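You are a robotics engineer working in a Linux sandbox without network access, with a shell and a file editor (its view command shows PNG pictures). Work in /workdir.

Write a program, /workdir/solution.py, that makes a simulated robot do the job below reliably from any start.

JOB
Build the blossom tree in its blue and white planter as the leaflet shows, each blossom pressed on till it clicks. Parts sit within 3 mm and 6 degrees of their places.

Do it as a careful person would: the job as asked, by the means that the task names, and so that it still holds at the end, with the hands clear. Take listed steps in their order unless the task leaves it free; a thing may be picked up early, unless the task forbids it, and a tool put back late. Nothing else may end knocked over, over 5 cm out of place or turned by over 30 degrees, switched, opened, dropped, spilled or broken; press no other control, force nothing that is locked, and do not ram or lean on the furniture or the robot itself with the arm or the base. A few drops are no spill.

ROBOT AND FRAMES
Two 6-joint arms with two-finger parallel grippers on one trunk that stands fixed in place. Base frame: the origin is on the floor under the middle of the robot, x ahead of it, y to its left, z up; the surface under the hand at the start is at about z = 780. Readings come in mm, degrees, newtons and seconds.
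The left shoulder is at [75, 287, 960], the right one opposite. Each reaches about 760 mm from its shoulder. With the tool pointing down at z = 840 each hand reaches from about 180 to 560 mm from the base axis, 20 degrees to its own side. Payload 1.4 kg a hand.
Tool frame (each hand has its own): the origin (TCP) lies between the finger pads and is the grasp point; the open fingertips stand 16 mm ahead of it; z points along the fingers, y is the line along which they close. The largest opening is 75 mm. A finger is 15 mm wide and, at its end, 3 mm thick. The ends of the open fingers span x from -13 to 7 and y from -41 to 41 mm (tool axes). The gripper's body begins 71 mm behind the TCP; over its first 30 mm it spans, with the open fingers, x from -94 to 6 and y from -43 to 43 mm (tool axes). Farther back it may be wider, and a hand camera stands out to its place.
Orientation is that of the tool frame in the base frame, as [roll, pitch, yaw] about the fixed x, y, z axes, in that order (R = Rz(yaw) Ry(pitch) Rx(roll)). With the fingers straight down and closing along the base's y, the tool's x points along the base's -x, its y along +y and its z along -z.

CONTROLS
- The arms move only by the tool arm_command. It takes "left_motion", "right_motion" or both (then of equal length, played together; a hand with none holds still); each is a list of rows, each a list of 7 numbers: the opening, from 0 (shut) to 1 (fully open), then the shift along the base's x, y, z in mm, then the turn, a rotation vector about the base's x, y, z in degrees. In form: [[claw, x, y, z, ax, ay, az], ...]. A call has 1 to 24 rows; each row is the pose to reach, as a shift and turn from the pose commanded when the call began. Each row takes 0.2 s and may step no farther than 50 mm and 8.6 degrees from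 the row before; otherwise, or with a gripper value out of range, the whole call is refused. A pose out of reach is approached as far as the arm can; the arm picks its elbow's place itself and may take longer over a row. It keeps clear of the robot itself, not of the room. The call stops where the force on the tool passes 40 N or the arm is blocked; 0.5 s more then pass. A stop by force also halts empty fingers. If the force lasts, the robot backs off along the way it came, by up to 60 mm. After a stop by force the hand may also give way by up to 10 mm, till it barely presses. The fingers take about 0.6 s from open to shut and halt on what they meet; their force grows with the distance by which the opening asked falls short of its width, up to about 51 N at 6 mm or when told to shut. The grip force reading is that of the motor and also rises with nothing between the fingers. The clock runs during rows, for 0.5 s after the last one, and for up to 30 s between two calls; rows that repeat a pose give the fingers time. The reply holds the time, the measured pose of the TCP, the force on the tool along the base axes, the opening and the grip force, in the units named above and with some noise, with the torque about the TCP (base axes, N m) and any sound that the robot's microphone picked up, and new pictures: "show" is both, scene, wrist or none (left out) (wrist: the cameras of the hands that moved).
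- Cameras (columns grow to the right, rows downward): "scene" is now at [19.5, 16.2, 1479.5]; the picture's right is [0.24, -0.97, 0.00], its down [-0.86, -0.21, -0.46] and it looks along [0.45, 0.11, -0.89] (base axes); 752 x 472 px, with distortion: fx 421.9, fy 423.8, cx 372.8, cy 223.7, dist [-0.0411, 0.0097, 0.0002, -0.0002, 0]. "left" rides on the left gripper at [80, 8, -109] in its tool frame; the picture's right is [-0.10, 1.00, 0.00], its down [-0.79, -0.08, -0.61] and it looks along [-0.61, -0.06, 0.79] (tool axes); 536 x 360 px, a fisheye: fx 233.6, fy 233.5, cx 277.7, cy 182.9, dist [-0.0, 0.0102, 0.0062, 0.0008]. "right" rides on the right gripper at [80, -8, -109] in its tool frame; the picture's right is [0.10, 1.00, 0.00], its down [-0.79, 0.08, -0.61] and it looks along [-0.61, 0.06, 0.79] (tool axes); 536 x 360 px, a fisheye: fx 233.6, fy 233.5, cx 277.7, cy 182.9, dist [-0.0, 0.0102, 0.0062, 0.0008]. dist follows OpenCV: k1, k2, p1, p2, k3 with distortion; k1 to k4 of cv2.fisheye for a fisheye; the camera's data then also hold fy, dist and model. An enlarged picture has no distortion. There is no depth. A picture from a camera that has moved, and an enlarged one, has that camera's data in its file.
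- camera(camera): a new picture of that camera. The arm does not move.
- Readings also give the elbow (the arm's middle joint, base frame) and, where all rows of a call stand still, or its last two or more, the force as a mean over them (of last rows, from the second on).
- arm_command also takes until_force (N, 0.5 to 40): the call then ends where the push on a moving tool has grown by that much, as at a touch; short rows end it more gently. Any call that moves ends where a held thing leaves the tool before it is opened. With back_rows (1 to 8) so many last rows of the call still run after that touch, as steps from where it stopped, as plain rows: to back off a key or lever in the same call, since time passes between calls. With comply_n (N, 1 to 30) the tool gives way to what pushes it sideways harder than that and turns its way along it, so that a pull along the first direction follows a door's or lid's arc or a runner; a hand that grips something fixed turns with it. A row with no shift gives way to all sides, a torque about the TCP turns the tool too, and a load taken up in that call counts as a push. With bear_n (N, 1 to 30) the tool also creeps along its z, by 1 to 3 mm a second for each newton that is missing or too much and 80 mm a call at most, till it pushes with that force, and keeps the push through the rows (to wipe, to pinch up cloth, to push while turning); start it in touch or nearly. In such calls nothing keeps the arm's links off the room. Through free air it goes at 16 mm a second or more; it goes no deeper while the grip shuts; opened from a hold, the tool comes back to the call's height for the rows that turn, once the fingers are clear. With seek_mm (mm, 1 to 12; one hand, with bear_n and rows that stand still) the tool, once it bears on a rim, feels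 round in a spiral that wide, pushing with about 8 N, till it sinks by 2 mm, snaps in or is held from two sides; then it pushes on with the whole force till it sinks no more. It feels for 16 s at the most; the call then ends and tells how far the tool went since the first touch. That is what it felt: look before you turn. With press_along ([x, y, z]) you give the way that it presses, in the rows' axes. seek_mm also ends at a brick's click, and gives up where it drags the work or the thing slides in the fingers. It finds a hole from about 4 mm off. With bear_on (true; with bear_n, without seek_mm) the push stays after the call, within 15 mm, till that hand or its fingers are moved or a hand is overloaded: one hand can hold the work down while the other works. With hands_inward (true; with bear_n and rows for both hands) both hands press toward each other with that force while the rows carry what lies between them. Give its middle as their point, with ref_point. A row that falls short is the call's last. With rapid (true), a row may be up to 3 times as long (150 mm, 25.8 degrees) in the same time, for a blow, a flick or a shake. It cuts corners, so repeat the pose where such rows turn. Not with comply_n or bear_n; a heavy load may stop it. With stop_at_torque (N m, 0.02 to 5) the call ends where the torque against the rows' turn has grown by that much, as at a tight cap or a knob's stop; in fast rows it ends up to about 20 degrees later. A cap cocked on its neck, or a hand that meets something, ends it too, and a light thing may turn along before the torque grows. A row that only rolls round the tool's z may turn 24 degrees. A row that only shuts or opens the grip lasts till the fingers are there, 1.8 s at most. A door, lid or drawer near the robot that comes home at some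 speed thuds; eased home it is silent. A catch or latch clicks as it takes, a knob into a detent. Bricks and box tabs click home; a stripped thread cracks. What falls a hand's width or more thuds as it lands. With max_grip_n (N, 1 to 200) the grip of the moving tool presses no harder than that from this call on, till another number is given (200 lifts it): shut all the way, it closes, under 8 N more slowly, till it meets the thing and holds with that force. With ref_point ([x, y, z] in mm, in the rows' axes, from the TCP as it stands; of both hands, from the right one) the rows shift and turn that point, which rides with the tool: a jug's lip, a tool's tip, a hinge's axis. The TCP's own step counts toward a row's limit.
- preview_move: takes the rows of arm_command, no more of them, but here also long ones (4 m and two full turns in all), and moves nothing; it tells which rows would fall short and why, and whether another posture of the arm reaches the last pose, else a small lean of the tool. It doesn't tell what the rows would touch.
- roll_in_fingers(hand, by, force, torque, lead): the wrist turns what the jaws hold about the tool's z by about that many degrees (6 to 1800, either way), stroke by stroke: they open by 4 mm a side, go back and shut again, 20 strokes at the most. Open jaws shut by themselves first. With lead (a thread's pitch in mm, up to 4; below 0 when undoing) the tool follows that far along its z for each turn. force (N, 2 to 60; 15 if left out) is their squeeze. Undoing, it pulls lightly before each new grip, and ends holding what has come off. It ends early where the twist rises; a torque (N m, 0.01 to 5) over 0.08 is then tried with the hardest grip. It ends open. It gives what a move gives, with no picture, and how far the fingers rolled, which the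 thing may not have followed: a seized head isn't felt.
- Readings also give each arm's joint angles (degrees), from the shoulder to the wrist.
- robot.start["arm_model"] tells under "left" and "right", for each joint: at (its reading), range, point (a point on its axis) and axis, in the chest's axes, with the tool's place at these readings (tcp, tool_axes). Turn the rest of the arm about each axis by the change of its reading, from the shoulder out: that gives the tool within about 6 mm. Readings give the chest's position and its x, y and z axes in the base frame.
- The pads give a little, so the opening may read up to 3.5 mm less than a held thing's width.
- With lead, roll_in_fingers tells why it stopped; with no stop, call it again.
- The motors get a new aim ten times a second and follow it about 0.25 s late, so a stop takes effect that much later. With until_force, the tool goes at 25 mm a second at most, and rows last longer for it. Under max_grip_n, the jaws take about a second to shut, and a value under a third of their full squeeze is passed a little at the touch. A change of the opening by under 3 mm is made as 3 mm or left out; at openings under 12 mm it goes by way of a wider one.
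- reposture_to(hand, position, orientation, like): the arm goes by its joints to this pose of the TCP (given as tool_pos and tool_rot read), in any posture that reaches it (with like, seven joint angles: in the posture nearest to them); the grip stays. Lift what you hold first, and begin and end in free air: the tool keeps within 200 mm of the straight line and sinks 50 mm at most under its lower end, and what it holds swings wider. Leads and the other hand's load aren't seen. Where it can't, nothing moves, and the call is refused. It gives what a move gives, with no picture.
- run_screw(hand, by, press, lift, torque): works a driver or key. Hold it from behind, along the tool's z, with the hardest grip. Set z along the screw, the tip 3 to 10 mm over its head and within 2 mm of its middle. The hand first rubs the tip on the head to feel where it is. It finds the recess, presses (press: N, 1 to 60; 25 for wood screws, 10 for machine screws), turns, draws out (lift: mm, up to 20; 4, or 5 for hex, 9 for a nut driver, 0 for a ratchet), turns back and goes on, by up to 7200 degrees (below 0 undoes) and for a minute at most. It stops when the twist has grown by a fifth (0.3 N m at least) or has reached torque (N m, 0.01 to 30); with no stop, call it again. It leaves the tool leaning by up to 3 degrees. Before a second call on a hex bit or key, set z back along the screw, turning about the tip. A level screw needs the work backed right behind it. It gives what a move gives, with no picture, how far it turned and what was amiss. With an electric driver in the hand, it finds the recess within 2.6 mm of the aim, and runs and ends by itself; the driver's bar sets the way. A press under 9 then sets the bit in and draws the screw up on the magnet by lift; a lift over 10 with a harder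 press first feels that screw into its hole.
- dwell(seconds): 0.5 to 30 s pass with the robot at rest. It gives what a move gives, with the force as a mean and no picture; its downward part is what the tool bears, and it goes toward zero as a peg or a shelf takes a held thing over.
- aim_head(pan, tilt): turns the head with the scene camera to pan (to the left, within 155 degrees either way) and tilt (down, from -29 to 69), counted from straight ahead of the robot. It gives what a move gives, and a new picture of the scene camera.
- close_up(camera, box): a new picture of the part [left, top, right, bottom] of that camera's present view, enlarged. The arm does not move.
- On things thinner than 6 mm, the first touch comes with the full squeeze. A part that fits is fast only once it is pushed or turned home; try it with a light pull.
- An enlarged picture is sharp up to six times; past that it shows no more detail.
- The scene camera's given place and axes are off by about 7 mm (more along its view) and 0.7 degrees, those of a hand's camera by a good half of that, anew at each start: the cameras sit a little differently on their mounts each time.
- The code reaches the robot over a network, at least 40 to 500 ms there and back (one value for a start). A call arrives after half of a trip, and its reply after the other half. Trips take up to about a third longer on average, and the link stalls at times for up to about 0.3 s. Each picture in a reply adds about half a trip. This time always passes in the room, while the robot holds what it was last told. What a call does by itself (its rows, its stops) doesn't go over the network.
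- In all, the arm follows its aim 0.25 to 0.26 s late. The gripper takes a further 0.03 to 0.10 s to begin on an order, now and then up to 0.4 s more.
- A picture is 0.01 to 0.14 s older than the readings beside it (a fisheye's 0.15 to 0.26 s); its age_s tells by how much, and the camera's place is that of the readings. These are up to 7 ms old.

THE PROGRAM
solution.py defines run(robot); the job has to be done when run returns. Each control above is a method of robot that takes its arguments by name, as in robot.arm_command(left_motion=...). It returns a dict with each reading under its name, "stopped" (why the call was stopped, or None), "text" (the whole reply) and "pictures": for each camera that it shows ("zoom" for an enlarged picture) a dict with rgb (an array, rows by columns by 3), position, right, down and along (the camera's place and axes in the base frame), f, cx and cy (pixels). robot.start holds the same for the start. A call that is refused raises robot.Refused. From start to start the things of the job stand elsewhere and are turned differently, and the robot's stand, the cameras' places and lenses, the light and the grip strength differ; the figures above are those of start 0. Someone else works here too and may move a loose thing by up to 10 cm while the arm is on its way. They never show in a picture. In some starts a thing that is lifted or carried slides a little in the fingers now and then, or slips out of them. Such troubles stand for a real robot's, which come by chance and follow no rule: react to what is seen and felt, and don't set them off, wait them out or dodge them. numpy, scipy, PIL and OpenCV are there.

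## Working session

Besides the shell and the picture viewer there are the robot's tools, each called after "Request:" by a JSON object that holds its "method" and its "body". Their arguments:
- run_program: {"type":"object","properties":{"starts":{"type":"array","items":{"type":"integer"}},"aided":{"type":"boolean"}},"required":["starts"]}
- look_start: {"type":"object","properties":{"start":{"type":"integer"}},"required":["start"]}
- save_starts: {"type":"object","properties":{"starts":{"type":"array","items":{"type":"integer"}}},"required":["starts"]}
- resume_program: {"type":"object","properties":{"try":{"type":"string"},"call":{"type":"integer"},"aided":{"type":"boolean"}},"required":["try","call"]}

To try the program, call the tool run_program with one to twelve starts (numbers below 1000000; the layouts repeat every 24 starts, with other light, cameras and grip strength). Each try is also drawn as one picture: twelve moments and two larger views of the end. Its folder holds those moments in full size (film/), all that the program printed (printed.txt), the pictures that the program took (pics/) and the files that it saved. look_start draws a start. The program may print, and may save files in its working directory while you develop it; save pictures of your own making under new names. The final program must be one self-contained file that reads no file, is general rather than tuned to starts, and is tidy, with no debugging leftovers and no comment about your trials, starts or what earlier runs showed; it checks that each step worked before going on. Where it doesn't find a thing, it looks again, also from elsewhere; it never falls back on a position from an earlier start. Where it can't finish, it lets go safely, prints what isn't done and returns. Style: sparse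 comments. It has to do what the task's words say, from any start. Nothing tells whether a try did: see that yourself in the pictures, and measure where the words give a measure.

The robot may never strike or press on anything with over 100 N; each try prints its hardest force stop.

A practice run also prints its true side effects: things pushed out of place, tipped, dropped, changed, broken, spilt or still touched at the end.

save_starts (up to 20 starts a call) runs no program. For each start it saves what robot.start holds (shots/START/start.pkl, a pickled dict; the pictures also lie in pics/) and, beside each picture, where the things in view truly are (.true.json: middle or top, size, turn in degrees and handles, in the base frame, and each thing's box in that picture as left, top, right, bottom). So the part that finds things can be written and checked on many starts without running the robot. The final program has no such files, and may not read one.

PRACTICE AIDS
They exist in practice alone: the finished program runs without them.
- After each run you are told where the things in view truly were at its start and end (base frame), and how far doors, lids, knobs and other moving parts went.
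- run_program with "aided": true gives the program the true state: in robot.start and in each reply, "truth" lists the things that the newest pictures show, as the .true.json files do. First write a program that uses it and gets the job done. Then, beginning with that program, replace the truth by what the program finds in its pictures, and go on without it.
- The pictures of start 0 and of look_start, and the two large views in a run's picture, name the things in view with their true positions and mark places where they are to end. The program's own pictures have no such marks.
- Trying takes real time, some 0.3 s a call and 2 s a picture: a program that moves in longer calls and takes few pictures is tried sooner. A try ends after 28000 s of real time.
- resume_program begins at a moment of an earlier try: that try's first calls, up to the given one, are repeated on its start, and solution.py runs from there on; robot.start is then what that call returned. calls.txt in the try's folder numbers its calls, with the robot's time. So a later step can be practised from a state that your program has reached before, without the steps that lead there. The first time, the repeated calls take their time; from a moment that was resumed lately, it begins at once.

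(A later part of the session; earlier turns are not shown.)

Request:
{"method": "run_program", "body": {"starts": [96,97,98,99,100,101,102,103,104,105,106,107], "aided": false}}

```text
start 96: the program ran to its end; ended at 1297 s after 604 calls; force stops 0; side effects: none; picture: runs/053_start96/film.png
truly, at the start (base frame, mm): planter middle [404.0, 40.0, 806.0], turned -91.0 degrees; moss plate middle [279.0, 18.0, 801.0], turned -99.0 degrees; tree trunk middle [418.0, 352.0, 878.0], turned -106.0 degrees; lucky envelope middle [387.0, 245.0, 846.0], turned -106.0 degrees; long branch middle [330.0, 435.0, 837.0], turned -106.0 degrees; short branch middle [289.0, 317.0, 831.0], turned -106.0 degrees; blossom middle [429.0, -125.0, 790.0], turned 97.0 degrees; blossom middle [274.0, -110.0, 790.0], turned -65.0 degrees; blossom middle [328.0, -301.0, 791.0], turned 144.0 degrees; blossom middle [228.0, -270.0, 790.0], turned 151.0 degrees; blossom middle [353.0, -130.0, 790.0], turned -105.0 degrees; blossom middle [305.0, -198.0, 798.0], turned 153.0 degrees; blossom board middle [365.0, -229.0, 786.0], turned -90.0 degrees; blossom tree leaflet middle [335.0, -555.0, 913.0], turned -94.0 degrees; bead pouch middle [545.0, -280.0, 787.0], turned -90.0 degrees; bead pouch middle [545.0, -375.0, 787.0], turned -90.0 degrees
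truly, at the end (base frame, mm): planter middle [404.0, 40.0, 806.0], turned -91.0 degrees; moss plate middle [405.0, 40.0, 847.0], turned -90.0 degrees; tree trunk middle [405.0, 56.0, 894.0], turned -88.0 degrees; lucky envelope middle [377.0, -1.0, 846.0], turned -91.0 degrees; long branch middle [393.0, 147.0, 909.0], turned -88.0 degrees; short branch middle [393.0, -23.0, 931.0], turned -88.0 degrees; blossom middle [411.0, -49.0, 961.0], turned 129.0 degrees; blossom middle [373.0, -10.0, 961.0], turned -18.0 degrees; blossom middle [405.0, 37.0, 984.0], turned -87.0 degrees; blossom middle [404.0, 83.0, 966.0], turned 56.0 degrees; blossom middle [380.0, 139.0, 947.0], turned -88.0 degrees; blossom middle [399.0, 185.0, 933.0], turned -90.0 degrees; blossom tree leaflet middle [335.0, -555.0, 913.0], turned -94.0 degrees; branch rack middle [362.0, 357.0, 804.0], turned -106.0 degrees; blossom board middle [365.0, -229.0, 786.0], turned -90.0 degrees; bead pouch middle [545.0, -375.0, 787.0], turned -90.0 degrees
Setback: the blossom is not where it was expected.
Setback: the blossom is not where it was expected.
The blossom tree is built.

start 97: the program ran to its end; ended at 1413 s after 650 calls; force stops 0; side effects: none; picture: runs/053_start97/film.png
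truly, at the start (base frame, mm): planter middle [525.0, 1.0, 806.0], turned -96.0 degrees; moss plate middle [379.0, 59.0, 801.0], turned -73.0 degrees; tree trunk middle [499.0, 330.0, 878.0], turned -102.0 degrees; lucky envelope middle [477.0, 221.0, 846.0], turned -102.0 degrees; long branch middle [404.0, 406.0, 837.0], turned -102.0 degrees; short branch middle [373.0, 284.0, 831.0], turned -102.0 degrees; blossom middle [386.0, -87.0, 790.0], turned 91.0 degrees; blossom middle [406.0, -296.0, 798.0], turned 59.0 degrees; blossom middle [332.0, -315.0, 790.0], turned -179.0 degrees; blossom middle [495.0, -147.0, 790.0], turned 35.0 degrees; blossom middle [361.0, -141.0, 790.0], turned 99.0 degrees; blossom middle [513.0, -257.0, 798.0], turned 177.0 degrees; branch rack middle [443.0, 330.0, 804.0], turned -102.0 degrees; blossom board middle [461.0, -251.0, 786.0], turned -90.0 degrees; parcel middle [645.0, 60.0, 805.0], turned -90.0 degrees; charm mould middle [660.0, 265.0, 793.0], turned 90.0 degrees
truly, at the end (base frame, mm): planter middle [525.0, 1.0, 806.0], turned -96.0 degrees; moss plate middle [524.0, 1.0, 847.0], turned -96.0 degrees; tree trunk middle [526.0, 17.0, 894.0], turned -96.0 degrees; lucky envelope middle [493.0, -38.0, 846.0], turned -96.0 degrees; long branch middle [526.0, 108.0, 909.0], turned -96.0 degrees; short branch middle [503.0, -60.0, 930.0], turned -96.0 degrees; blossom middle [512.0, 103.0, 947.0], turned 120.0 degrees; blossom middle [524.0, -2.0, 984.0], turned -168.0 degrees; blossom middle [529.0, 44.0, 966.0], turned -97.0 degrees; blossom middle [537.0, 146.0, 933.0], turned -28.0 degrees; blossom middle [485.0, -45.0, 961.0], turned 117.0 degrees; blossom middle [516.0, -88.0, 961.0], turned -166.0 degrees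; blossom tree leaflet middle [456.0, -560.0, 913.0], turned -89.0 degrees; branch rack middle [443.0, 330.0, 804.0], turned -102.0 degrees; blossom board middle [461.0, -251.0, 786.0], turned -90.0 degrees; ink pad middle [480.0, 560.0, 788.0], turned -90.0 degrees
The blossom tree is built.

start 98: the program ran to its end; ended at 1013 s after 535 calls; force stops 0; side effects: none; picture: runs/053_start98/film.png
truly, at the start (base frame, mm): planter middle [406.0, 18.0, 806.0], turned -92.0 degrees; moss plate middle [267.0, 43.0, 801.0], turned -111.0 degrees; tree trunk middle [374.0, 339.0, 878.0], turned -90.0 degrees; lucky envelope middle [373.0, 228.0, 846.0], turned -90.0 degrees; long branch middle [266.0, 395.0, 837.0], turned -90.0 degrees; short branch middle [259.0, 271.0, 831.0], turned -90.0 degrees; blossom middle [301.0, -72.0, 790.0], turned 12.0 degrees; blossom middle [228.0, -266.0, 790.0], turned 21.0 degrees; blossom middle [245.0, -128.0, 790.0], turned 177.0 degrees; blossom middle [234.0, -73.0, 790.0], turned 76.0 degrees; blossom middle [393.0, -116.0, 790.0], turned 146.0 degrees; blossom middle [369.0, -253.0, 798.0], turned 127.0 degrees; blossom board middle [349.0, -220.0, 786.0], turned -86.0 degrees; blossom tree leaflet middle [331.0, -527.0, 913.0], turned -90.0 degrees; branch rack middle [319.0, 329.0, 804.0], turned -90.0 degrees; bead pouch middle [545.0, -280.0, 787.0], turned -90.0 degrees
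truly, at the end (base frame, mm): planter middle [406.0, 18.0, 806.0], turned -92.0 degrees; moss plate middle [406.0, 18.0, 847.0], turned -92.0 degrees; tree trunk middle [407.0, 34.0, 894.0], turned -91.0 degrees; lucky envelope middle [378.0, -23.0, 846.0], turned -92.0 degrees; long branch middle [399.0, 125.0, 909.0], turned -91.0 degrees; short branch middle [390.0, -44.0, 930.0], turned -91.0 degrees; blossom middle [407.0, 163.0, 933.0], turned -21.0 degrees; blossom middle [406.0, 15.0, 984.0], turned 54.0 degrees; blossom middle [371.0, -31.0, 961.0], turned 123.0 degrees; blossom middle [386.0, 118.0, 947.0], turned 125.0 degrees; blossom middle [408.0, 61.0, 966.0], turned 124.0 degrees; blossom middle [406.0, -71.0, 961.0], turned 126.0 degrees; blossom tree leaflet middle [331.0, -527.0, 913.0], turned -90.0 degrees; branch rack middle [319.0, 329.0, 804.0], turned -90.0 degrees; bead pouch middle [545.0, -375.0, 787.0], turned -90.0 degrees; blossom board middle [349.0, -220.0, 786.0], turned -86.0 degrees
The blossom tree is built.

start 99: the program ran to its end; ended at 1129 s after 571 calls; force stops 0; side effects: none; picture: runs/053_start99/film.png
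truly, at the start (base frame, mm): planter middle [560.0, -8.0, 806.0], turned -96.0 degrees; moss plate middle [424.0, -25.0, 801.0], turned -85.0 degrees; tree trunk middle [601.0, 343.0, 878.0], turned -91.0 degrees; lucky envelope middle [598.0, 232.0, 846.0], turned -91.0 degrees; long branch middle [494.0, 401.0, 837.0], turned -91.0 degrees; short branch middle [485.0, 276.0, 831.0], turned -91.0 degrees; blossom middle [540.0, -311.0, 798.0], turned -145.0 degrees; blossom middle [394.0, -313.0, 798.0], turned 103.0 degrees; blossom middle [425.0, -248.0, 798.0], turned 144.0 degrees; blossom middle [498.0, -240.0, 798.0], turned -129.0 degrees; blossom middle [551.0, -213.0, 798.0], turned -129.0 degrees; blossom middle [436.0, -151.0, 790.0], turned 170.0 degrees; blossom tree leaflet middle [499.0, -591.0, 913.0], turned -94.0 degrees; blossom board middle [478.0, -276.0, 786.0], turned -81.0 degrees; branch rack middle [545.0, 333.0, 804.0], turned -91.0 degrees
truly, at the end (base frame, mm): planter middle [560.0, -8.0, 806.0], turned -96.0 degrees; moss plate middle [559.0, -7.0, 847.0], turned -96.0 degrees; tree trunk middle [561.0, 8.0, 894.0], turned -96.0 degrees; lucky envelope middle [528.0, -46.0, 846.0], turned -96.0 degrees; long branch middle [562.0, 100.0, 909.0], turned -96.0 degrees; short branch middle [537.0, -69.0, 930.0], turned -96.0 degrees; blossom middle [559.0, -11.0, 984.0], turned -96.0 degrees; blossom middle [551.0, -97.0, 961.0], turned 123.0 degrees; blossom middle [574.0, 137.0, 933.0], turned 119.0 degrees; blossom middle [519.0, -53.0, 961.0], turned -100.0 degrees; blossom middle [564.0, 35.0, 966.0], turned -97.0 degrees; blossom middle [548.0, 94.0, 947.0], turned -169.0 degrees; blossom tree leaflet middle [499.0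, -591.0, 913.0], turned -94.0 degrees; blossom board middle [478.0, -276.0, 786.0], turned -81.0 degrees; branch rack middle [545.0, 333.0, 804.0], turned -91.0 degrees; thank-you card middle [410.0, 600.0, 780.0], turned -90.0 degrees
Setback: the moss plate is not where it was expected.
Setback: the trunk is not where it was expected.
The blossom tree is built.

start 100: the program ran to its end; ended at 1158 s after 582 calls; force stops 0; side effects: none; picture: runs/053_start100/film.png
truly, at the start (base frame, mm): planter middle [410.0, -30.0, 806.0], turned -101.0 degrees; moss plate middle [284.0, -44.0, 801.0], turned -92.0 degrees; tree trunk middle [412.0, 249.0, 878.0], turned -85.0 degrees; lucky envelope middle [421.0, 139.0, 846.0], turned -85.0 degrees; long branch middle [299.0, 295.0, 837.0], turned -85.0 degrees; short branch middle [304.0, 170.0, 831.0], turned -85.0 degrees; blossom middle [307.0, 63.0, 790.0], turned -4.0 degrees; blossom middle [328.0, -170.0, 790.0], turned -108.0 degrees; blossom middle [438.0, -313.0, 798.0], turned 57.0 degrees; blossom middle [218.0, -314.0, 790.0], turned 104.0 degrees; blossom middle [276.0, -277.0, 798.0], turned -178.0 degrees; blossom middle [393.0, -161.0, 790.0], turned 138.0 degrees; blossom board middle [362.0, -268.0, 786.0], turned -89.0 degrees; branch rack middle [358.0, 234.0, 804.0], turned -85.0 degrees; parcel middle [545.0, -210.0, 815.0], turned -90.0 degrees; parcel middle [545.0, -80.0, 810.0], turned -90.0 degrees
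truly, at the end (base frame, mm): planter middle [410.0, -30.0, 806.0], turned -101.0 degrees; moss plate middle [410.0, -30.0, 847.0], turned -101.0 degrees; tree trunk middle [413.0, -15.0, 894.0], turned -99.0 degrees; lucky envelope middle [376.0, -67.0, 846.0], turned -101.0 degrees; long branch middle [418.0, 77.0, 909.0], turned -99.0 degrees; short branch middle [386.0, -90.0, 930.0], turned -99.0 degrees; blossom middle [431.0, 113.0, 933.0], turned -30.0 degrees; blossom middle [369.0, -74.0, 961.0], turned -102.0 degrees; blossom middle [418.0, 12.0, 966.0], turned 117.0 degrees; blossom middle [410.0, -34.0, 984.0], turned -28.0 degrees; blossom middle [398.0, -119.0, 961.0], turned -171.0 degrees; blossom middle [404.0, 72.0, 947.0], turned -168.0 degrees; blossom tree leaflet middle [335.0, -578.0, 913.0], turned -95.0 degrees; blossom board middle [362.0, -268.0, 786.0], turned -89.0 degrees; ink pad middle [380.0, 560.0, 788.0], turned -90.0 degrees; branch rack middle [358.0, 234.0, 804.0], turned -85.0 degrees
The blossom tree is built.

start 101: the program ran to its end; ended at 1112 s after 583 calls; force stops 0; side effects: none; picture: runs/053_start101/film.png
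truly, at the start (base frame, mm): planter middle [412.0, 16.0, 806.0], turned 73.0 degrees; moss plate middle [268.0, -32.0, 801.0], turned -81.0 degrees; tree trunk middle [427.0, 325.0, 878.0], turned -100.0 degrees; lucky envelope middle [408.0, 216.0, 846.0], turned -100.0 degrees; long branch middle [329.0, 398.0, 837.0], turned -100.0 degrees; short branch middle [303.0, 276.0, 831.0], turned -100.0 degrees; blossom middle [324.0, -265.0, 798.0], turned 5.0 degrees; blossom middle [371.0, -134.0, 790.0], turned 125.0 degrees; blossom middle [398.0, -289.0, 798.0], turned 88.0 degrees; blossom middle [435.0, -128.0, 790.0], turned -133.0 degrees; blossom middle [226.0, -272.0, 790.0], turned 4.0 degrees; blossom middle [276.0, -151.0, 790.0], turned 121.0 degrees; blossom board middle [345.0, -255.0, 786.0], turned -90.0 degrees; branch rack middle [371.0, 323.0, 804.0], turned -100.0 degrees; parcel middle [545.0, 60.0, 805.0], turned -90.0 degrees; parcel middle [545.0, -80.0, 810.0], turned -90.0 degrees
truly, at the end (base frame, mm): planter middle [412.0, 16.0, 806.0], turned 73.0 degrees; moss plate middle [411.0, 16.0, 847.0], turned 73.0 degrees; tree trunk middle [407.0, 1.0, 894.0], turned 73.0 degrees; lucky envelope middle [450.0, 48.0, 846.0], turned 73.0 degrees; long branch middle [390.0, -89.0, 909.0], turned 73.0 degrees; short branch middle [444.0, 72.0, 930.0], turned 73.0 degrees; blossom middle [405.0, -86.0, 947.0], turned 3.0 degrees; blossom middle [459.0, 53.0, 961.0], turned -146.0 degrees; blossom middle [399.0, -25.0, 966.0], turned 145.0 degrees; blossom middle [436.0, 102.0, 961.0], turned 1.0 degrees; blossom middle [413.0, 19.0, 984.0], turned 73.0 degrees; blossom middle [372.0, -124.0, 933.0], turned 74.0 degrees; blossom tree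 leaflet middle [345.0, -586.0, 913.0], turned -84.0 degrees; branch rack middle [371.0, 323.0, 804.0], turned -100.0 degrees; ink pad middle [380.0, 560.0, 788.0], turned -90.0 degrees; blossom board middle [345.0, -255.0, 786.0], turned -90.0 degrees
Setback: the moss plate is not where it was expected.
The blossom tree is built.

start 102: the program ran to its end; ended at 1197 s after 576 calls; force stops 0; side effects: none; picture: runs/053_start102/film.png
truly, at the start (base frame, mm): planter middle [422.0, -23.0, 806.0], turned -87.0 degrees; moss plate middle [285.0, -72.0, 801.0], turned -98.0 degrees; tree trunk middle [403.0, 331.0, 878.0], turned -96.0 degrees; lucky envelope middle [391.0, 220.0, 846.0], turned -96.0 degrees; long branch middle [302.0, 397.0, 837.0], turned -96.0 degrees; short branch middle [282.0, 274.0, 831.0], turned -96.0 degrees; blossom middle [417.0, 129.0, 790.0], turned 22.0 degrees; blossom middle [235.0, -303.0, 790.0], turned 85.0 degrees; blossom middle [409.0, -155.0, 790.0], turned -15.0 degrees; blossom middle [391.0, -214.0, 798.0], turned 72.0 degrees; blossom middle [470.0, -219.0, 790.0], turned 166.0 degrees; blossom middle [293.0, -229.0, 798.0], turned -50.0 degrees; blossom board middle [345.0, -255.0, 786.0], turned -90.0 degrees; branch rack middle [347.0, 326.0, 804.0], turned -96.0 degrees; blossom tree leaflet middle [334.0, -547.0, 913.0], turned -89.0 degrees; parcel middle [545.0, -210.0, 815.0], turned -90.0 degrees
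truly, at the end (base frame, mm): planter middle [422.0, -23.0, 806.0], turned -87.0 degrees; moss plate middle [421.0, -23.0, 847.0], turned -87.0 degrees; tree trunk middle [421.0, -7.0, 894.0], turned -87.0 degrees; lucky envelope middle [398.0, -67.0, 846.0], turned -87.0 degrees; long branch middle [406.0, 83.0, 909.0], turned -87.0 degrees; short branch middle [410.0, -87.0, 930.0], turned -87.0 degrees; blossom middle [422.0, -26.0, 984.0], turned -15.0 degrees; blossom middle [420.0, 20.0, 966.0], turned -159.0 degrees; blossom middle [411.0, 122.0, 933.0], turned -15.0 degrees; blossom middle [393.0, 76.0, 947.0], turned 127.0 degrees; blossom middle [428.0, -112.0, 961.0], turned -156.0 degrees; blossom middle [390.0, -74.0, 961.0], turned 53.0 degrees; blossom tree leaflet middle [334.0, -547.0, 913.0], turned -89.0 degrees; branch rack middle [348.0, 326.0, 804.0], turned -96.0 degrees; ink pad middle [380.0, 560.0, 788.0], turned -90.0 degrees; blossom board middle [346.0, -257.0, 786.0], turned -89.0 degrees
Setback: the left hand does not get to the blossom.
The blossom tree is built.

start 103: the program ran to its end; ended at 996 s after 553 calls; force stops 0; side effects: none; picture: runs/053_start103/film.png
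truly, at the start (base frame, mm): planter middle [519.0, -6.0, 806.0], turned -95.0 degrees; moss plate middle [382.0, -15.0, 801.0], turned -80.0 degrees; tree trunk middle [514.0, 324.0, 878.0], turned -82.0 degrees; lucky envelope middle [529.0, 214.0, 846.0], turned -82.0 degrees; long branch middle [399.0, 364.0, 837.0], turned -82.0 degrees; short branch middle [410.0, 240.0, 831.0], turned -82.0 degrees; blossom middle [492.0, -210.0, 798.0], turned 89.0 degrees; blossom middle [368.0, -263.0, 798.0], turned -133.0 degrees; blossom middle [507.0, -308.0, 798.0], turned 127.0 degrees; blossom middle [448.0, -304.0, 798.0], turned -116.0 degrees; blossom middle [492.0, -166.0, 790.0], turned -88.0 degrees; blossom middle [348.0, -126.0, 790.0], turned 56.0 degrees; blossom tree leaflet middle [427.0, -587.0, 913.0], turned -90.0 degrees; thank-you card middle [360.0, 600.0, 780.0], turned -90.0 degrees; ink pad middle [480.0, 560.0, 788.0], turned -90.0 degrees; branch rack middle [461.0, 306.0, 804.0], turned -82.0 degrees
truly, at the end (base frame, mm): planter middle [519.0, -6.0, 806.0], turned -95.0 degrees; moss plate middle [518.0, -6.0, 847.0], turned -95.0 degrees; tree trunk middle [520.0, 10.0, 894.0], turned -95.0 degrees; lucky envelope middle [488.0, -45.0, 846.0], turned -95.0 degrees; long branch middle [518.0, 101.0, 909.0], turned -95.0 degrees; short branch middle [499.0, -68.0, 930.0], turned -95.0 degrees; blossom middle [513.0, -95.0, 961.0], turned 125.0 degrees; blossom middle [481.0, -53.0, 961.0], turned -100.0 degrees; blossom middle [522.0, 37.0, 966.0], turned -167.0 degrees; blossom middle [519.0, -9.0, 984.0], turned -95.0 degrees; blossom middle [528.0, 139.0, 933.0], turned -96.0 degrees; blossom middle [504.0, 95.0, 947.0],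 turned 120.0 degrees; blossom tree leaflet middle [427.0, -587.0, 913.0], turned -90.0 degrees; branch rack middle [461.0, 306.0, 804.0], turned -82.0 degrees; blossom board middle [445.0, -273.0, 786.0], turned -84.0 degrees; ink pad middle [480.0, 560.0, 788.0], turned -90.0 degrees
Setback: the blossom is not where it was expected.
The blossom tree is built.

start 104: the program ran to its end; ended at 1128 s after 565 calls; force stops 0; side effects: none; picture: runs/053_start104/film.png
truly, at the start (base frame, mm): planter middle [455.0, -21.0, 806.0], turned -100.0 degrees; moss plate middle [317.0, -61.0, 801.0], turned -96.0 degrees; tree trunk middle [475.0, 308.0, 878.0], turned -99.0 degrees; lucky envelope middle [458.0, 198.0, 846.0], turned -99.0 degrees; long branch middle [377.0, 379.0, 837.0], turned -99.0 degrees; short branch middle [352.0, 257.0, 831.0], turned -99.0 degrees; blossom middle [272.0, 120.0, 790.0], turned -106.0 degrees; blossom middle [268.0, -243.0, 790.0], turned -174.0 degrees; blossom middle [274.0, -188.0, 790.0], turned 160.0 degrees; blossom middle [490.0, -152.0, 790.0], turned 71.0 degrees; blossom middle [289.0, -293.0, 791.0], turned 148.0 degrees; blossom middle [415.0, -255.0, 798.0], turned 29.0 degrees; branch rack middle [419.0, 306.0, 804.0], turned -99.0 degrees; blossom board middle [395.0, -255.0, 786.0], turned -90.0 degrees; parcel middle [595.0, 60.0, 805.0], turned -90.0 degrees; parcel middle [595.0, -80.0, 810.0], turned -90.0 degrees
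truly, at the end (base frame, mm): planter middle [455.0, -21.0, 806.0], turned -100.0 degrees; moss plate middle [454.0, -21.0, 847.0], turned -100.0 degrees; tree trunk middle [457.0, -6.0, 894.0], turned -100.0 degrees; lucky envelope middle [421.0, -58.0, 846.0], turned -100.0 degrees; long branch middle [463.0, 86.0, 909.0], turned -100.0 degrees; short branch middle [429.0, -81.0, 930.0], turned -100.0 degrees; blossom middle [477.0, 122.0, 933.0], turned 43.0 degrees; blossom middle [441.0, -110.0, 961.0], turned 119.0 degrees; blossom middle [449.0, 81.0, 947.0], turned -172.0 degrees; blossom middle [462.0, 21.0, 966.0], turned 43.0 degrees; blossom middle [454.0, -25.0, 984.0], turned 44.0 degrees; blossom middle [413.0, -65.0, 961.0], turned 40.0 degrees; blossom tree leaflet middle [369.0, -545.0, 913.0], turned -90.0 degrees; branch rack middle [419.0, 306.0, 804.0], turned -99.0 degrees; ink pad middle [430.0, 560.0, 788.0], turned -90.0 degrees; blossom board middle [395.0, -255.0, 786.0], turned -90.0 degrees
Setback: the moss plate is not where it was expected.
The blossom tree is built.

start 105: the program ran to its end; ended at 1092 s after 570 calls; force stops 0; side effects: none; picture: runs/053_start105/film.png
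truly, at the start (base frame, mm): planter middle [410.0, -26.0, 806.0], turned -97.0 degrees; moss plate middle [284.0, 19.0, 801.0], turned -91.0 degrees; tree trunk middle [431.0, 313.0, 878.0], turned -101.0 degrees; lucky envelope middle [410.0, 204.0, 846.0], turned -101.0 degrees; long branch middle [334.0, 387.0, 837.0], turned -101.0 degrees; short branch middle [306.0, 266.0, 831.0], turned -101.0 degrees; blossom middle [225.0, -219.0, 790.0], turned -150.0 degrees; blossom middle [364.0, -253.0, 798.0], turned -66.0 degrees; blossom middle [436.0, -292.0, 798.0], turned 63.0 degrees; blossom middle [397.0, -152.0, 790.0], turned -61.0 degrees; blossom middle [223.0, -114.0, 790.0], turned 154.0 degrees; blossom middle [313.0, -157.0, 790.0], turned 90.0 degrees; blossom board middle [358.0, -270.0, 786.0], turned -90.0 degrees; parcel middle [545.0, -210.0, 815.0], turned -90.0 degrees; parcel middle [545.0, -80.0, 810.0], turned -90.0 degrees; branch rack middle [375.0, 312.0, 804.0], turned -101.0 degrees
truly, at the end (base frame, mm): planter middle [410.0, -26.0, 806.0], turned -97.0 degrees; moss plate middle [409.0, -26.0, 847.0], turned -97.0 degrees; tree trunk middle [411.0, -10.0, 894.0], turned -97.0 degrees; lucky envelope middle [378.0, -64.0, 846.0], turned -97.0 degrees; long branch middle [413.0, 81.0, 909.0], turned -97.0 degrees; short branch middle [387.0, -87.0, 930.0], turned -97.0 degrees; blossom middle [409.0, -29.0, 984.0], turned 119.0 degrees; blossom middle [369.0, -71.0, 961.0], turned -25.0 degrees; blossom middle [400.0, -115.0, 961.0], turned 49.0 degrees; blossom middle [424.0, 118.0, 933.0], turned 46.0 degrees; blossom middle [414.0, 16.0, 966.0], turned -25.0 degrees; blossom middle [398.0, 76.0, 947.0], turned 120.0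 degrees; blossom tree leaflet middle [334.0, -581.0, 913.0], turned -91.0 degrees; branch rack middle [375.0, 312.0, 804.0], turned -101.0 degrees; blossom board middle [358.0, -270.0, 786.0], turned -90.0 degrees; ink pad middle [380.0, 560.0, 788.0], turned -90.0 degrees
The blossom tree is built.

start 106: the program ran to its end; ended at 1205 s after 606 calls; force stops 0; side effects: none; picture: runs/053_start106/film.png
truly, at the start (base frame, mm): planter middle [445.0, 62.0, 806.0], turned 94.0 degrees; moss plate middle [325.0, 113.0, 801.0], turned 88.0 degrees; tree trunk middle [477.0, 347.0, 878.0], turned -91.0 degrees; lucky envelope middle [475.0, 236.0, 846.0], turned -91.0 degrees; long branch middle [369.0, 404.0, 837.0], turned -91.0 degrees; short branch middle [362.0, 279.0, 831.0], turned -91.0 degrees; blossom middle [465.0, -59.0, 790.0], turned -164.0 degrees; blossom middle [385.0, -243.0, 798.0], turned 65.0 degrees; blossom middle [403.0, -98.0, 790.0], turned 101.0 degrees; blossom middle [258.0, -181.0, 790.0], turned -40.0 degrees; blossom middle [469.0, -117.0, 790.0], turned -178.0 degrees; blossom middle [473.0, -256.0, 798.0], turned 138.0 degrees; blossom board middle [395.0, -205.0, 786.0], turned -90.0 degrees; branch rack middle [422.0, 337.0, 804.0], turned -91.0 degrees; parcel middle [595.0, 110.0, 805.0], turned -90.0 degrees; parcel middle [595.0, -30.0, 810.0], turned -90.0 degrees
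truly, at the end (base frame, mm): planter middle [445.0, 62.0, 806.0], turned 94.0 degrees; moss plate middle [445.0, 62.0, 847.0], turned 94.0 degrees; tree trunk middle [446.0, 46.0, 894.0], turned 94.0 degrees; lucky envelope middle [468.0, 107.0, 846.0], turned -86.0 degrees; long branch middle [462.0, -44.0, 909.0], turned 94.0 degrees; short branch middle [455.0, 126.0, 930.0], turned 94.0 degrees; blossom middle [458.0, -83.0, 933.0], turned 168.0 degrees; blossom middle [474.0, -36.0, 947.0], turned 92.0 degrees; blossom middle [475.0, 114.0, 961.0], turned 164.0 degrees; blossom middle [436.0, 151.0, 961.0], turned 23.0 degrees; blossom middle [444.0, 65.0, 984.0], turned -122.0 degrees; blossom middle [448.0, 19.0, 966.0], turned 167.0 degrees; blossom tree leaflet middle [399.0, -515.0, 913.0], turned -86.0 degrees; branch rack middle [422.0, 337.0, 804.0], turned -91.0 degrees; ink pad middle [430.0, 610.0, 788.0], turned -90.0 degrees; blossom board middle [395.0, -205.0, 786.0], turned -90.0 degrees
Setback: the blossom on the long branch does not click.
The blossom tree is built.

start 107: the program ran to its end; ended at 1066 s after 540 calls; force stops 0; side effects: none; picture: runs/053_start107/film.png
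truly, at the start (base frame, mm): planter middle [532.0, 92.0, 806.0], turned -90.0 degrees; moss plate middle [403.0, 120.0, 801.0], turned -103.0 degrees; tree trunk middle [498.0, 364.0, 878.0], turned -101.0 degrees; lucky envelope middle [477.0, 255.0, 846.0], turned -101.0 degrees; long branch middle [403.0, 439.0, 837.0], turned -101.0 degrees; short branch middle [373.0, 318.0, 831.0], turned -101.0 degrees; blossom middle [386.0, -194.0, 798.0], turned -50.0 degrees; blossom middle [352.0, -25.0, 790.0], turned -79.0 degrees; blossom middle [333.0, -148.0, 790.0], turned 97.0 degrees; blossom middle [506.0, -149.0, 798.0], turned 68.0 degrees; blossom middle [573.0, -112.0, 790.0], turned 72.0 degrees; blossom middle [433.0, -44.0, 790.0], turned -41.0 degrees; blossom board middle [445.0, -155.0, 786.0], turned -90.0 degrees; branch rack middle [442.0, 364.0, 804.0], turned -101.0 degrees; parcel middle [645.0, 160.0, 805.0], turned -90.0 degrees; parcel middle [645.0, 20.0, 810.0], turned -90.0 degrees
truly, at the end (base frame, mm): planter middle [532.0, 92.0, 806.0], turned -90.0 degrees; moss plate middle [531.0, 92.0, 847.0], turned -90.0 degrees; tree trunk middle [532.0, 109.0, 894.0], turned -90.0 degrees; lucky envelope middle [505.0, 51.0, 846.0], turned -90.0 degrees; long branch middle [522.0, 200.0, 909.0], turned -90.0 degrees; short branch middle [517.0, 30.0, 930.0], turned -90.0 degrees; blossom middle [531.0, 136.0, 966.0], turned -17.0 degrees; blossom middle [509.0, 193.0, 947.0], turned -19.0 degrees; blossom middle [529.0, 238.0, 933.0], turned -170.0 degrees; blossom middle [533.0, 3.0, 961.0], turned 127.0 degrees; blossom middle [532.0, 90.0, 984.0], turned 54.0 degrees; blossom middle [497.0, 43.0, 961.0], turned -19.0 degrees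; blossom tree leaflet middle [442.0, -461.0, 913.0], turned -83.0 degrees; branch rack middle [442.0, 364.0, 804.0], turned -101.0 degrees; ink pad middle [480.0, 660.0, 788.0], turned -90.0 degrees; blossom board middle [445.0, -155.0, 786.0], turned -90.0 degrees
Setback: the blossom is not where it was expected.
The blossom tree is built.
```

```bash
cd /workdir; cmp solution.py dev/old/final_053.py && echo same; cat > dev/chk.py <<'E'
import sys,numpy as np
# rows: start | planter x y yaw | plate x y yaw | trunk x y yaw | envelope x y yaw | long x y yaw | short x y yaw | blossom yaws
def loc(a,b):
    c,s=np.cos(np.radians(a[2])),np.sin(np.radians(a[2])); d=np.subtract(b[:2],a[:2]); return np.array([c*d[0]+s*d[1],-s*d[0]+c*d[1]])
R=[[[float(v) for v in p.split()] for p in l.split('|')] for l in sys.stdin if l.strip()]
for s,P,M,K,E,L,S,B in R:
    foot=np.array(K[:2])-8.9*np.array([np.cos(np.radians(K[2])),np.sin(np.radians(K[2]))])
    print(int(s[0]),'plate %.1f'%np.hypot(*loc(P,M)),'trunk %.1f/%d'%(np.hypot(*(loc(P,foot)-(-25,0))),K[2]-P[2]),'env %.1f/%d'%(np.hypot(*(loc(P,E)-(42,-27))),(E[2]-P[2]+90)%180-90),
          'long',loc(K,L).round(),int(L[2]-K[2]),'short',loc(K,S).round(),int(S[2]-K[2]),'spin',max((abs((b-K[2]+36)%72-36) for b in B)))
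E
python3 dev/chk.py <<'E'
96|404 40 -91|405 40 -90|405 56 -88|377 -1 -91|393 147 -88|393 -23 -88|129 -18 -87 56 -88 -90
97|525 1 -96|524 1 -96|526 17 -96|493 -38 -96|526 108 -96|503 -60 -96|120 -168 -97 -28 117 -166
98|406 18 -92|406 18 -92|407 34 -91|378 -23 -92|399 125 -91|390 -44 -91|-21 54 123 125 124 126
99|560 -8 -96|559 -7 -96|561 8 -96|528 -46 -96|562 100 -96|537 -69 -96|-96 123 119 -100 -97 -169
100|410 -30 -101|410 -30 -101|413 -15 -99|376 -67 -101|418 77 -99|386 -90 -99|-30 -102 117 -28 -171 -168
101|412 16 73|411 16 73|407 1 73|450 48 73|390 -89 73|444 72 73|3 -146 145 1 73 74
102|422 -23 -87|421 -23 -87|421 -7 -87|398 -67 -87|406 83 -87|410 -87 -87|-15 -159 -15 127 -156 53
103|519 -6 -95|518 -6 -95|520 10 -95|488 -45 -95|518 101 -95|499 -68 -95|125 -100 -167 -95 -96 120
104|455 -21 -100|454 -21 -100|457 -6 -100|421 -58 -100|463 86 -100|429 -81 -100|43 119 -172 43 44 40
105|410 -26 -97|409 -26 -97|411 -10 -97|378 -64 -97|413 81 -97|387 -87 -97|119 -25 49 46 -25 120
106|445 62 94|445 62 94|446 46 94|468 107 -86|462 -44 94|455 126 94|168 92 164 23 -122 167
107|532 92 -90|531 92 -90|532 109 -90|505 51 -90|522 200 -90|517 30 -90|-17 -19 -170 127 54 -19
E
```

```text
same
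96 plate 1.0 trunk 0.3/3 env 0.9/0 long [-91.  -9.] 0 short [ 79. -15.] 0 spin 2.0
97 plate 1.0 trunk 0.7/0 env 0.8/0 long [-91. -10.] 0 short [ 79. -15.] 0 spin 4.0
98 plate 0.0 trunk 0.3/1 env 0.5/0 long [-91. -10.] 0 short [ 78. -16.] 0 spin 2.0
99 plate 1.4 trunk 0.7/0 env 1.2/0 long [-92.  -9.] 0 short [ 79. -16.] 0 spin 4.0
100 plate 0.0 trunk 0.8/2 env 1.1/0 long [-92.  -9.] 0 short [ 78. -15.] 0 spin 3.0
101 plate 1.0 trunk 0.5/0 env 0.3/0 long [-91. -10.] 0 short [ 79. -15.] 0 spin 3.0
102 plate 1.0 trunk 0.2/0 env 1.0/0 long [-91. -10.] 0 short [ 79. -15.] 0 spin 4.0
103 plate 1.0 trunk 0.4/0 env 0.7/0 long [-90. -10.] 0 short [ 80. -14.] 0 spin 5.0
104 plate 1.0 trunk 1.2/0 env 0.3/0 long [-92. -10.] 0 short [ 79. -15.] 0 spin 4.0
105 plate 1.0 trunk 1.0/0 env 0.4/0 long [-91.  -9.] 0 short [ 79. -14.] 0 spin 2.0
106 plate 0.0 trunk 0.1/0 env 1.6/0 long [-91. -10.] 0 short [ 79. -15.] 0 spin 2.0
107 plate 1.0 trunk 0.9/0 env 1.0/0 long [-91. -10.] 0 short [ 79. -15.] 0 spin 8.0
```

View /workdir/runs/053_start106/film.png

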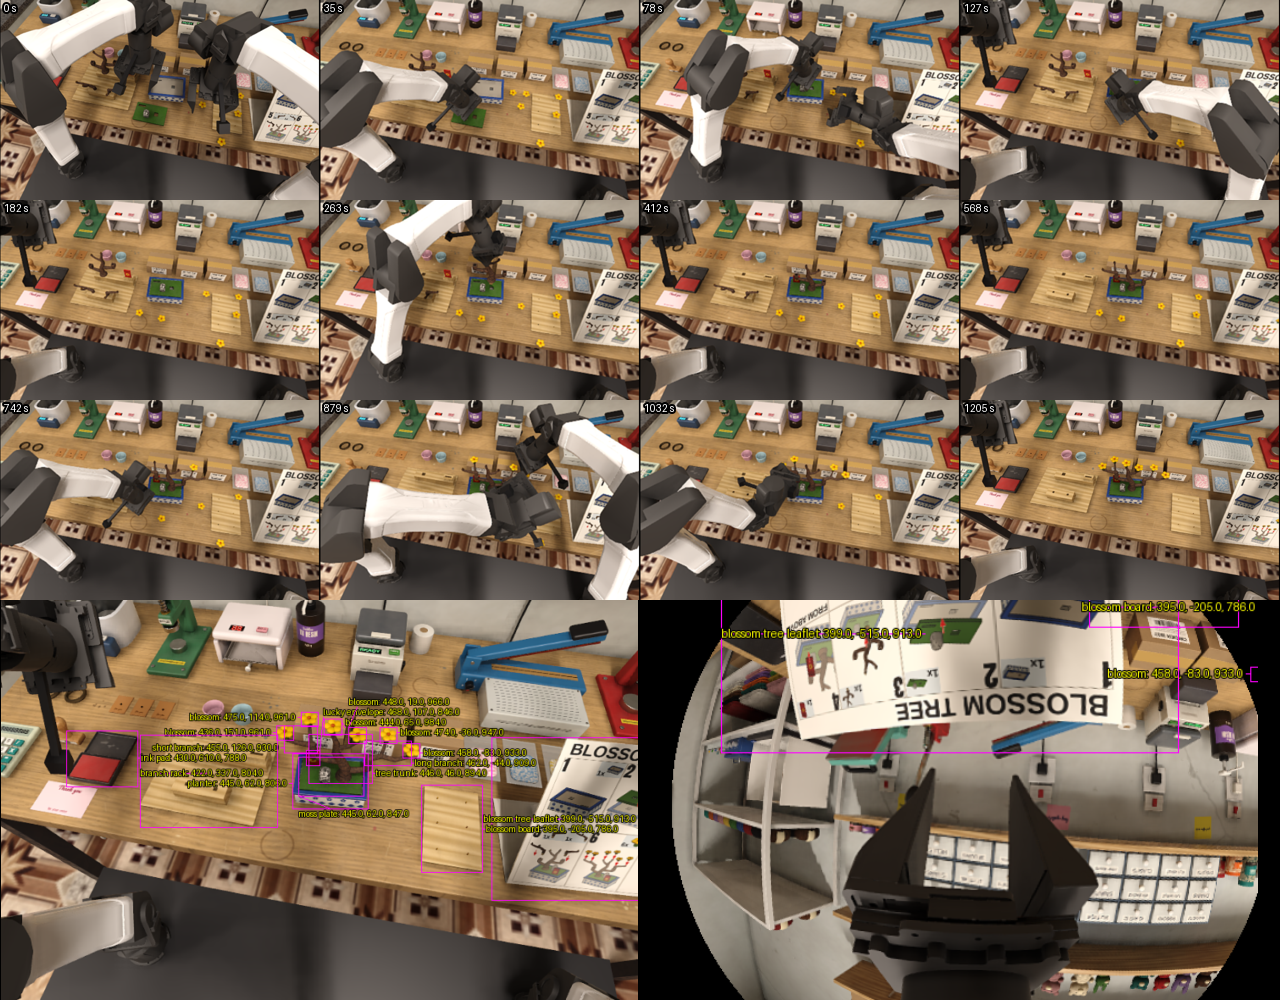

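```bash
cd /workdir; ls; cmp solution.py dev/old/final_053.py && echo same; wc -l solution.py; cat dev/chk.py; ls runs | tail -15
```

```text
__pycache__
dev
pics
runs
shots
solution.py
start0
summ.py
summ2.py
summ3.py
same
2492 solution.py
import sys,numpy as np
# rows: start | planter x y yaw | plate x y yaw | trunk x y yaw | envelope x y yaw | long x y yaw | short x y yaw | blossom yaws
def loc(a,b):
    c,s=np.cos(np.radians(a[2])),np.sin(np.radians(a[2])); d=np.subtract(b[:2],a[:2]); return np.array([c*d[0]+s*d[1],-s*d[0]+c*d[1]])
R=[[[float(v) for v in p.split()] for p in l.split('|')] for l in sys.stdin if l.strip()]
for s,P,M,K,E,L,S,B in R:
    foot=np.array(K[:2])-8.9*np.array([np.cos(np.radians(K[2])),np.sin(np.radians(K[2]))])
    print(int(s[0]),'plate %.1f'%np.hypot(*loc(P,M)),'trunk %.1f/%d'%(np.hypot(*(loc(P,foot)-(-25,0))),K[2]-P[2]),'env %.1f/%d'%(np.hypot(*(loc(P,E)-(42,-27))),(E[2]-P[2]+90)%180-90),
          'long',loc(K,L).round(),int(L[2]-K[2]),'short',loc(K,S).round(),int(S[2]-K[2]),'spin',max((abs((b-K[2]+36)%72-36) for b in B)))
050_start84
051_start84
052_start84
053_start100
053_start101
053_start102
053_start103
053_start104
053_start105
053_start106
053_start107
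053_start96
053_start97
053_start98
053_start99
```

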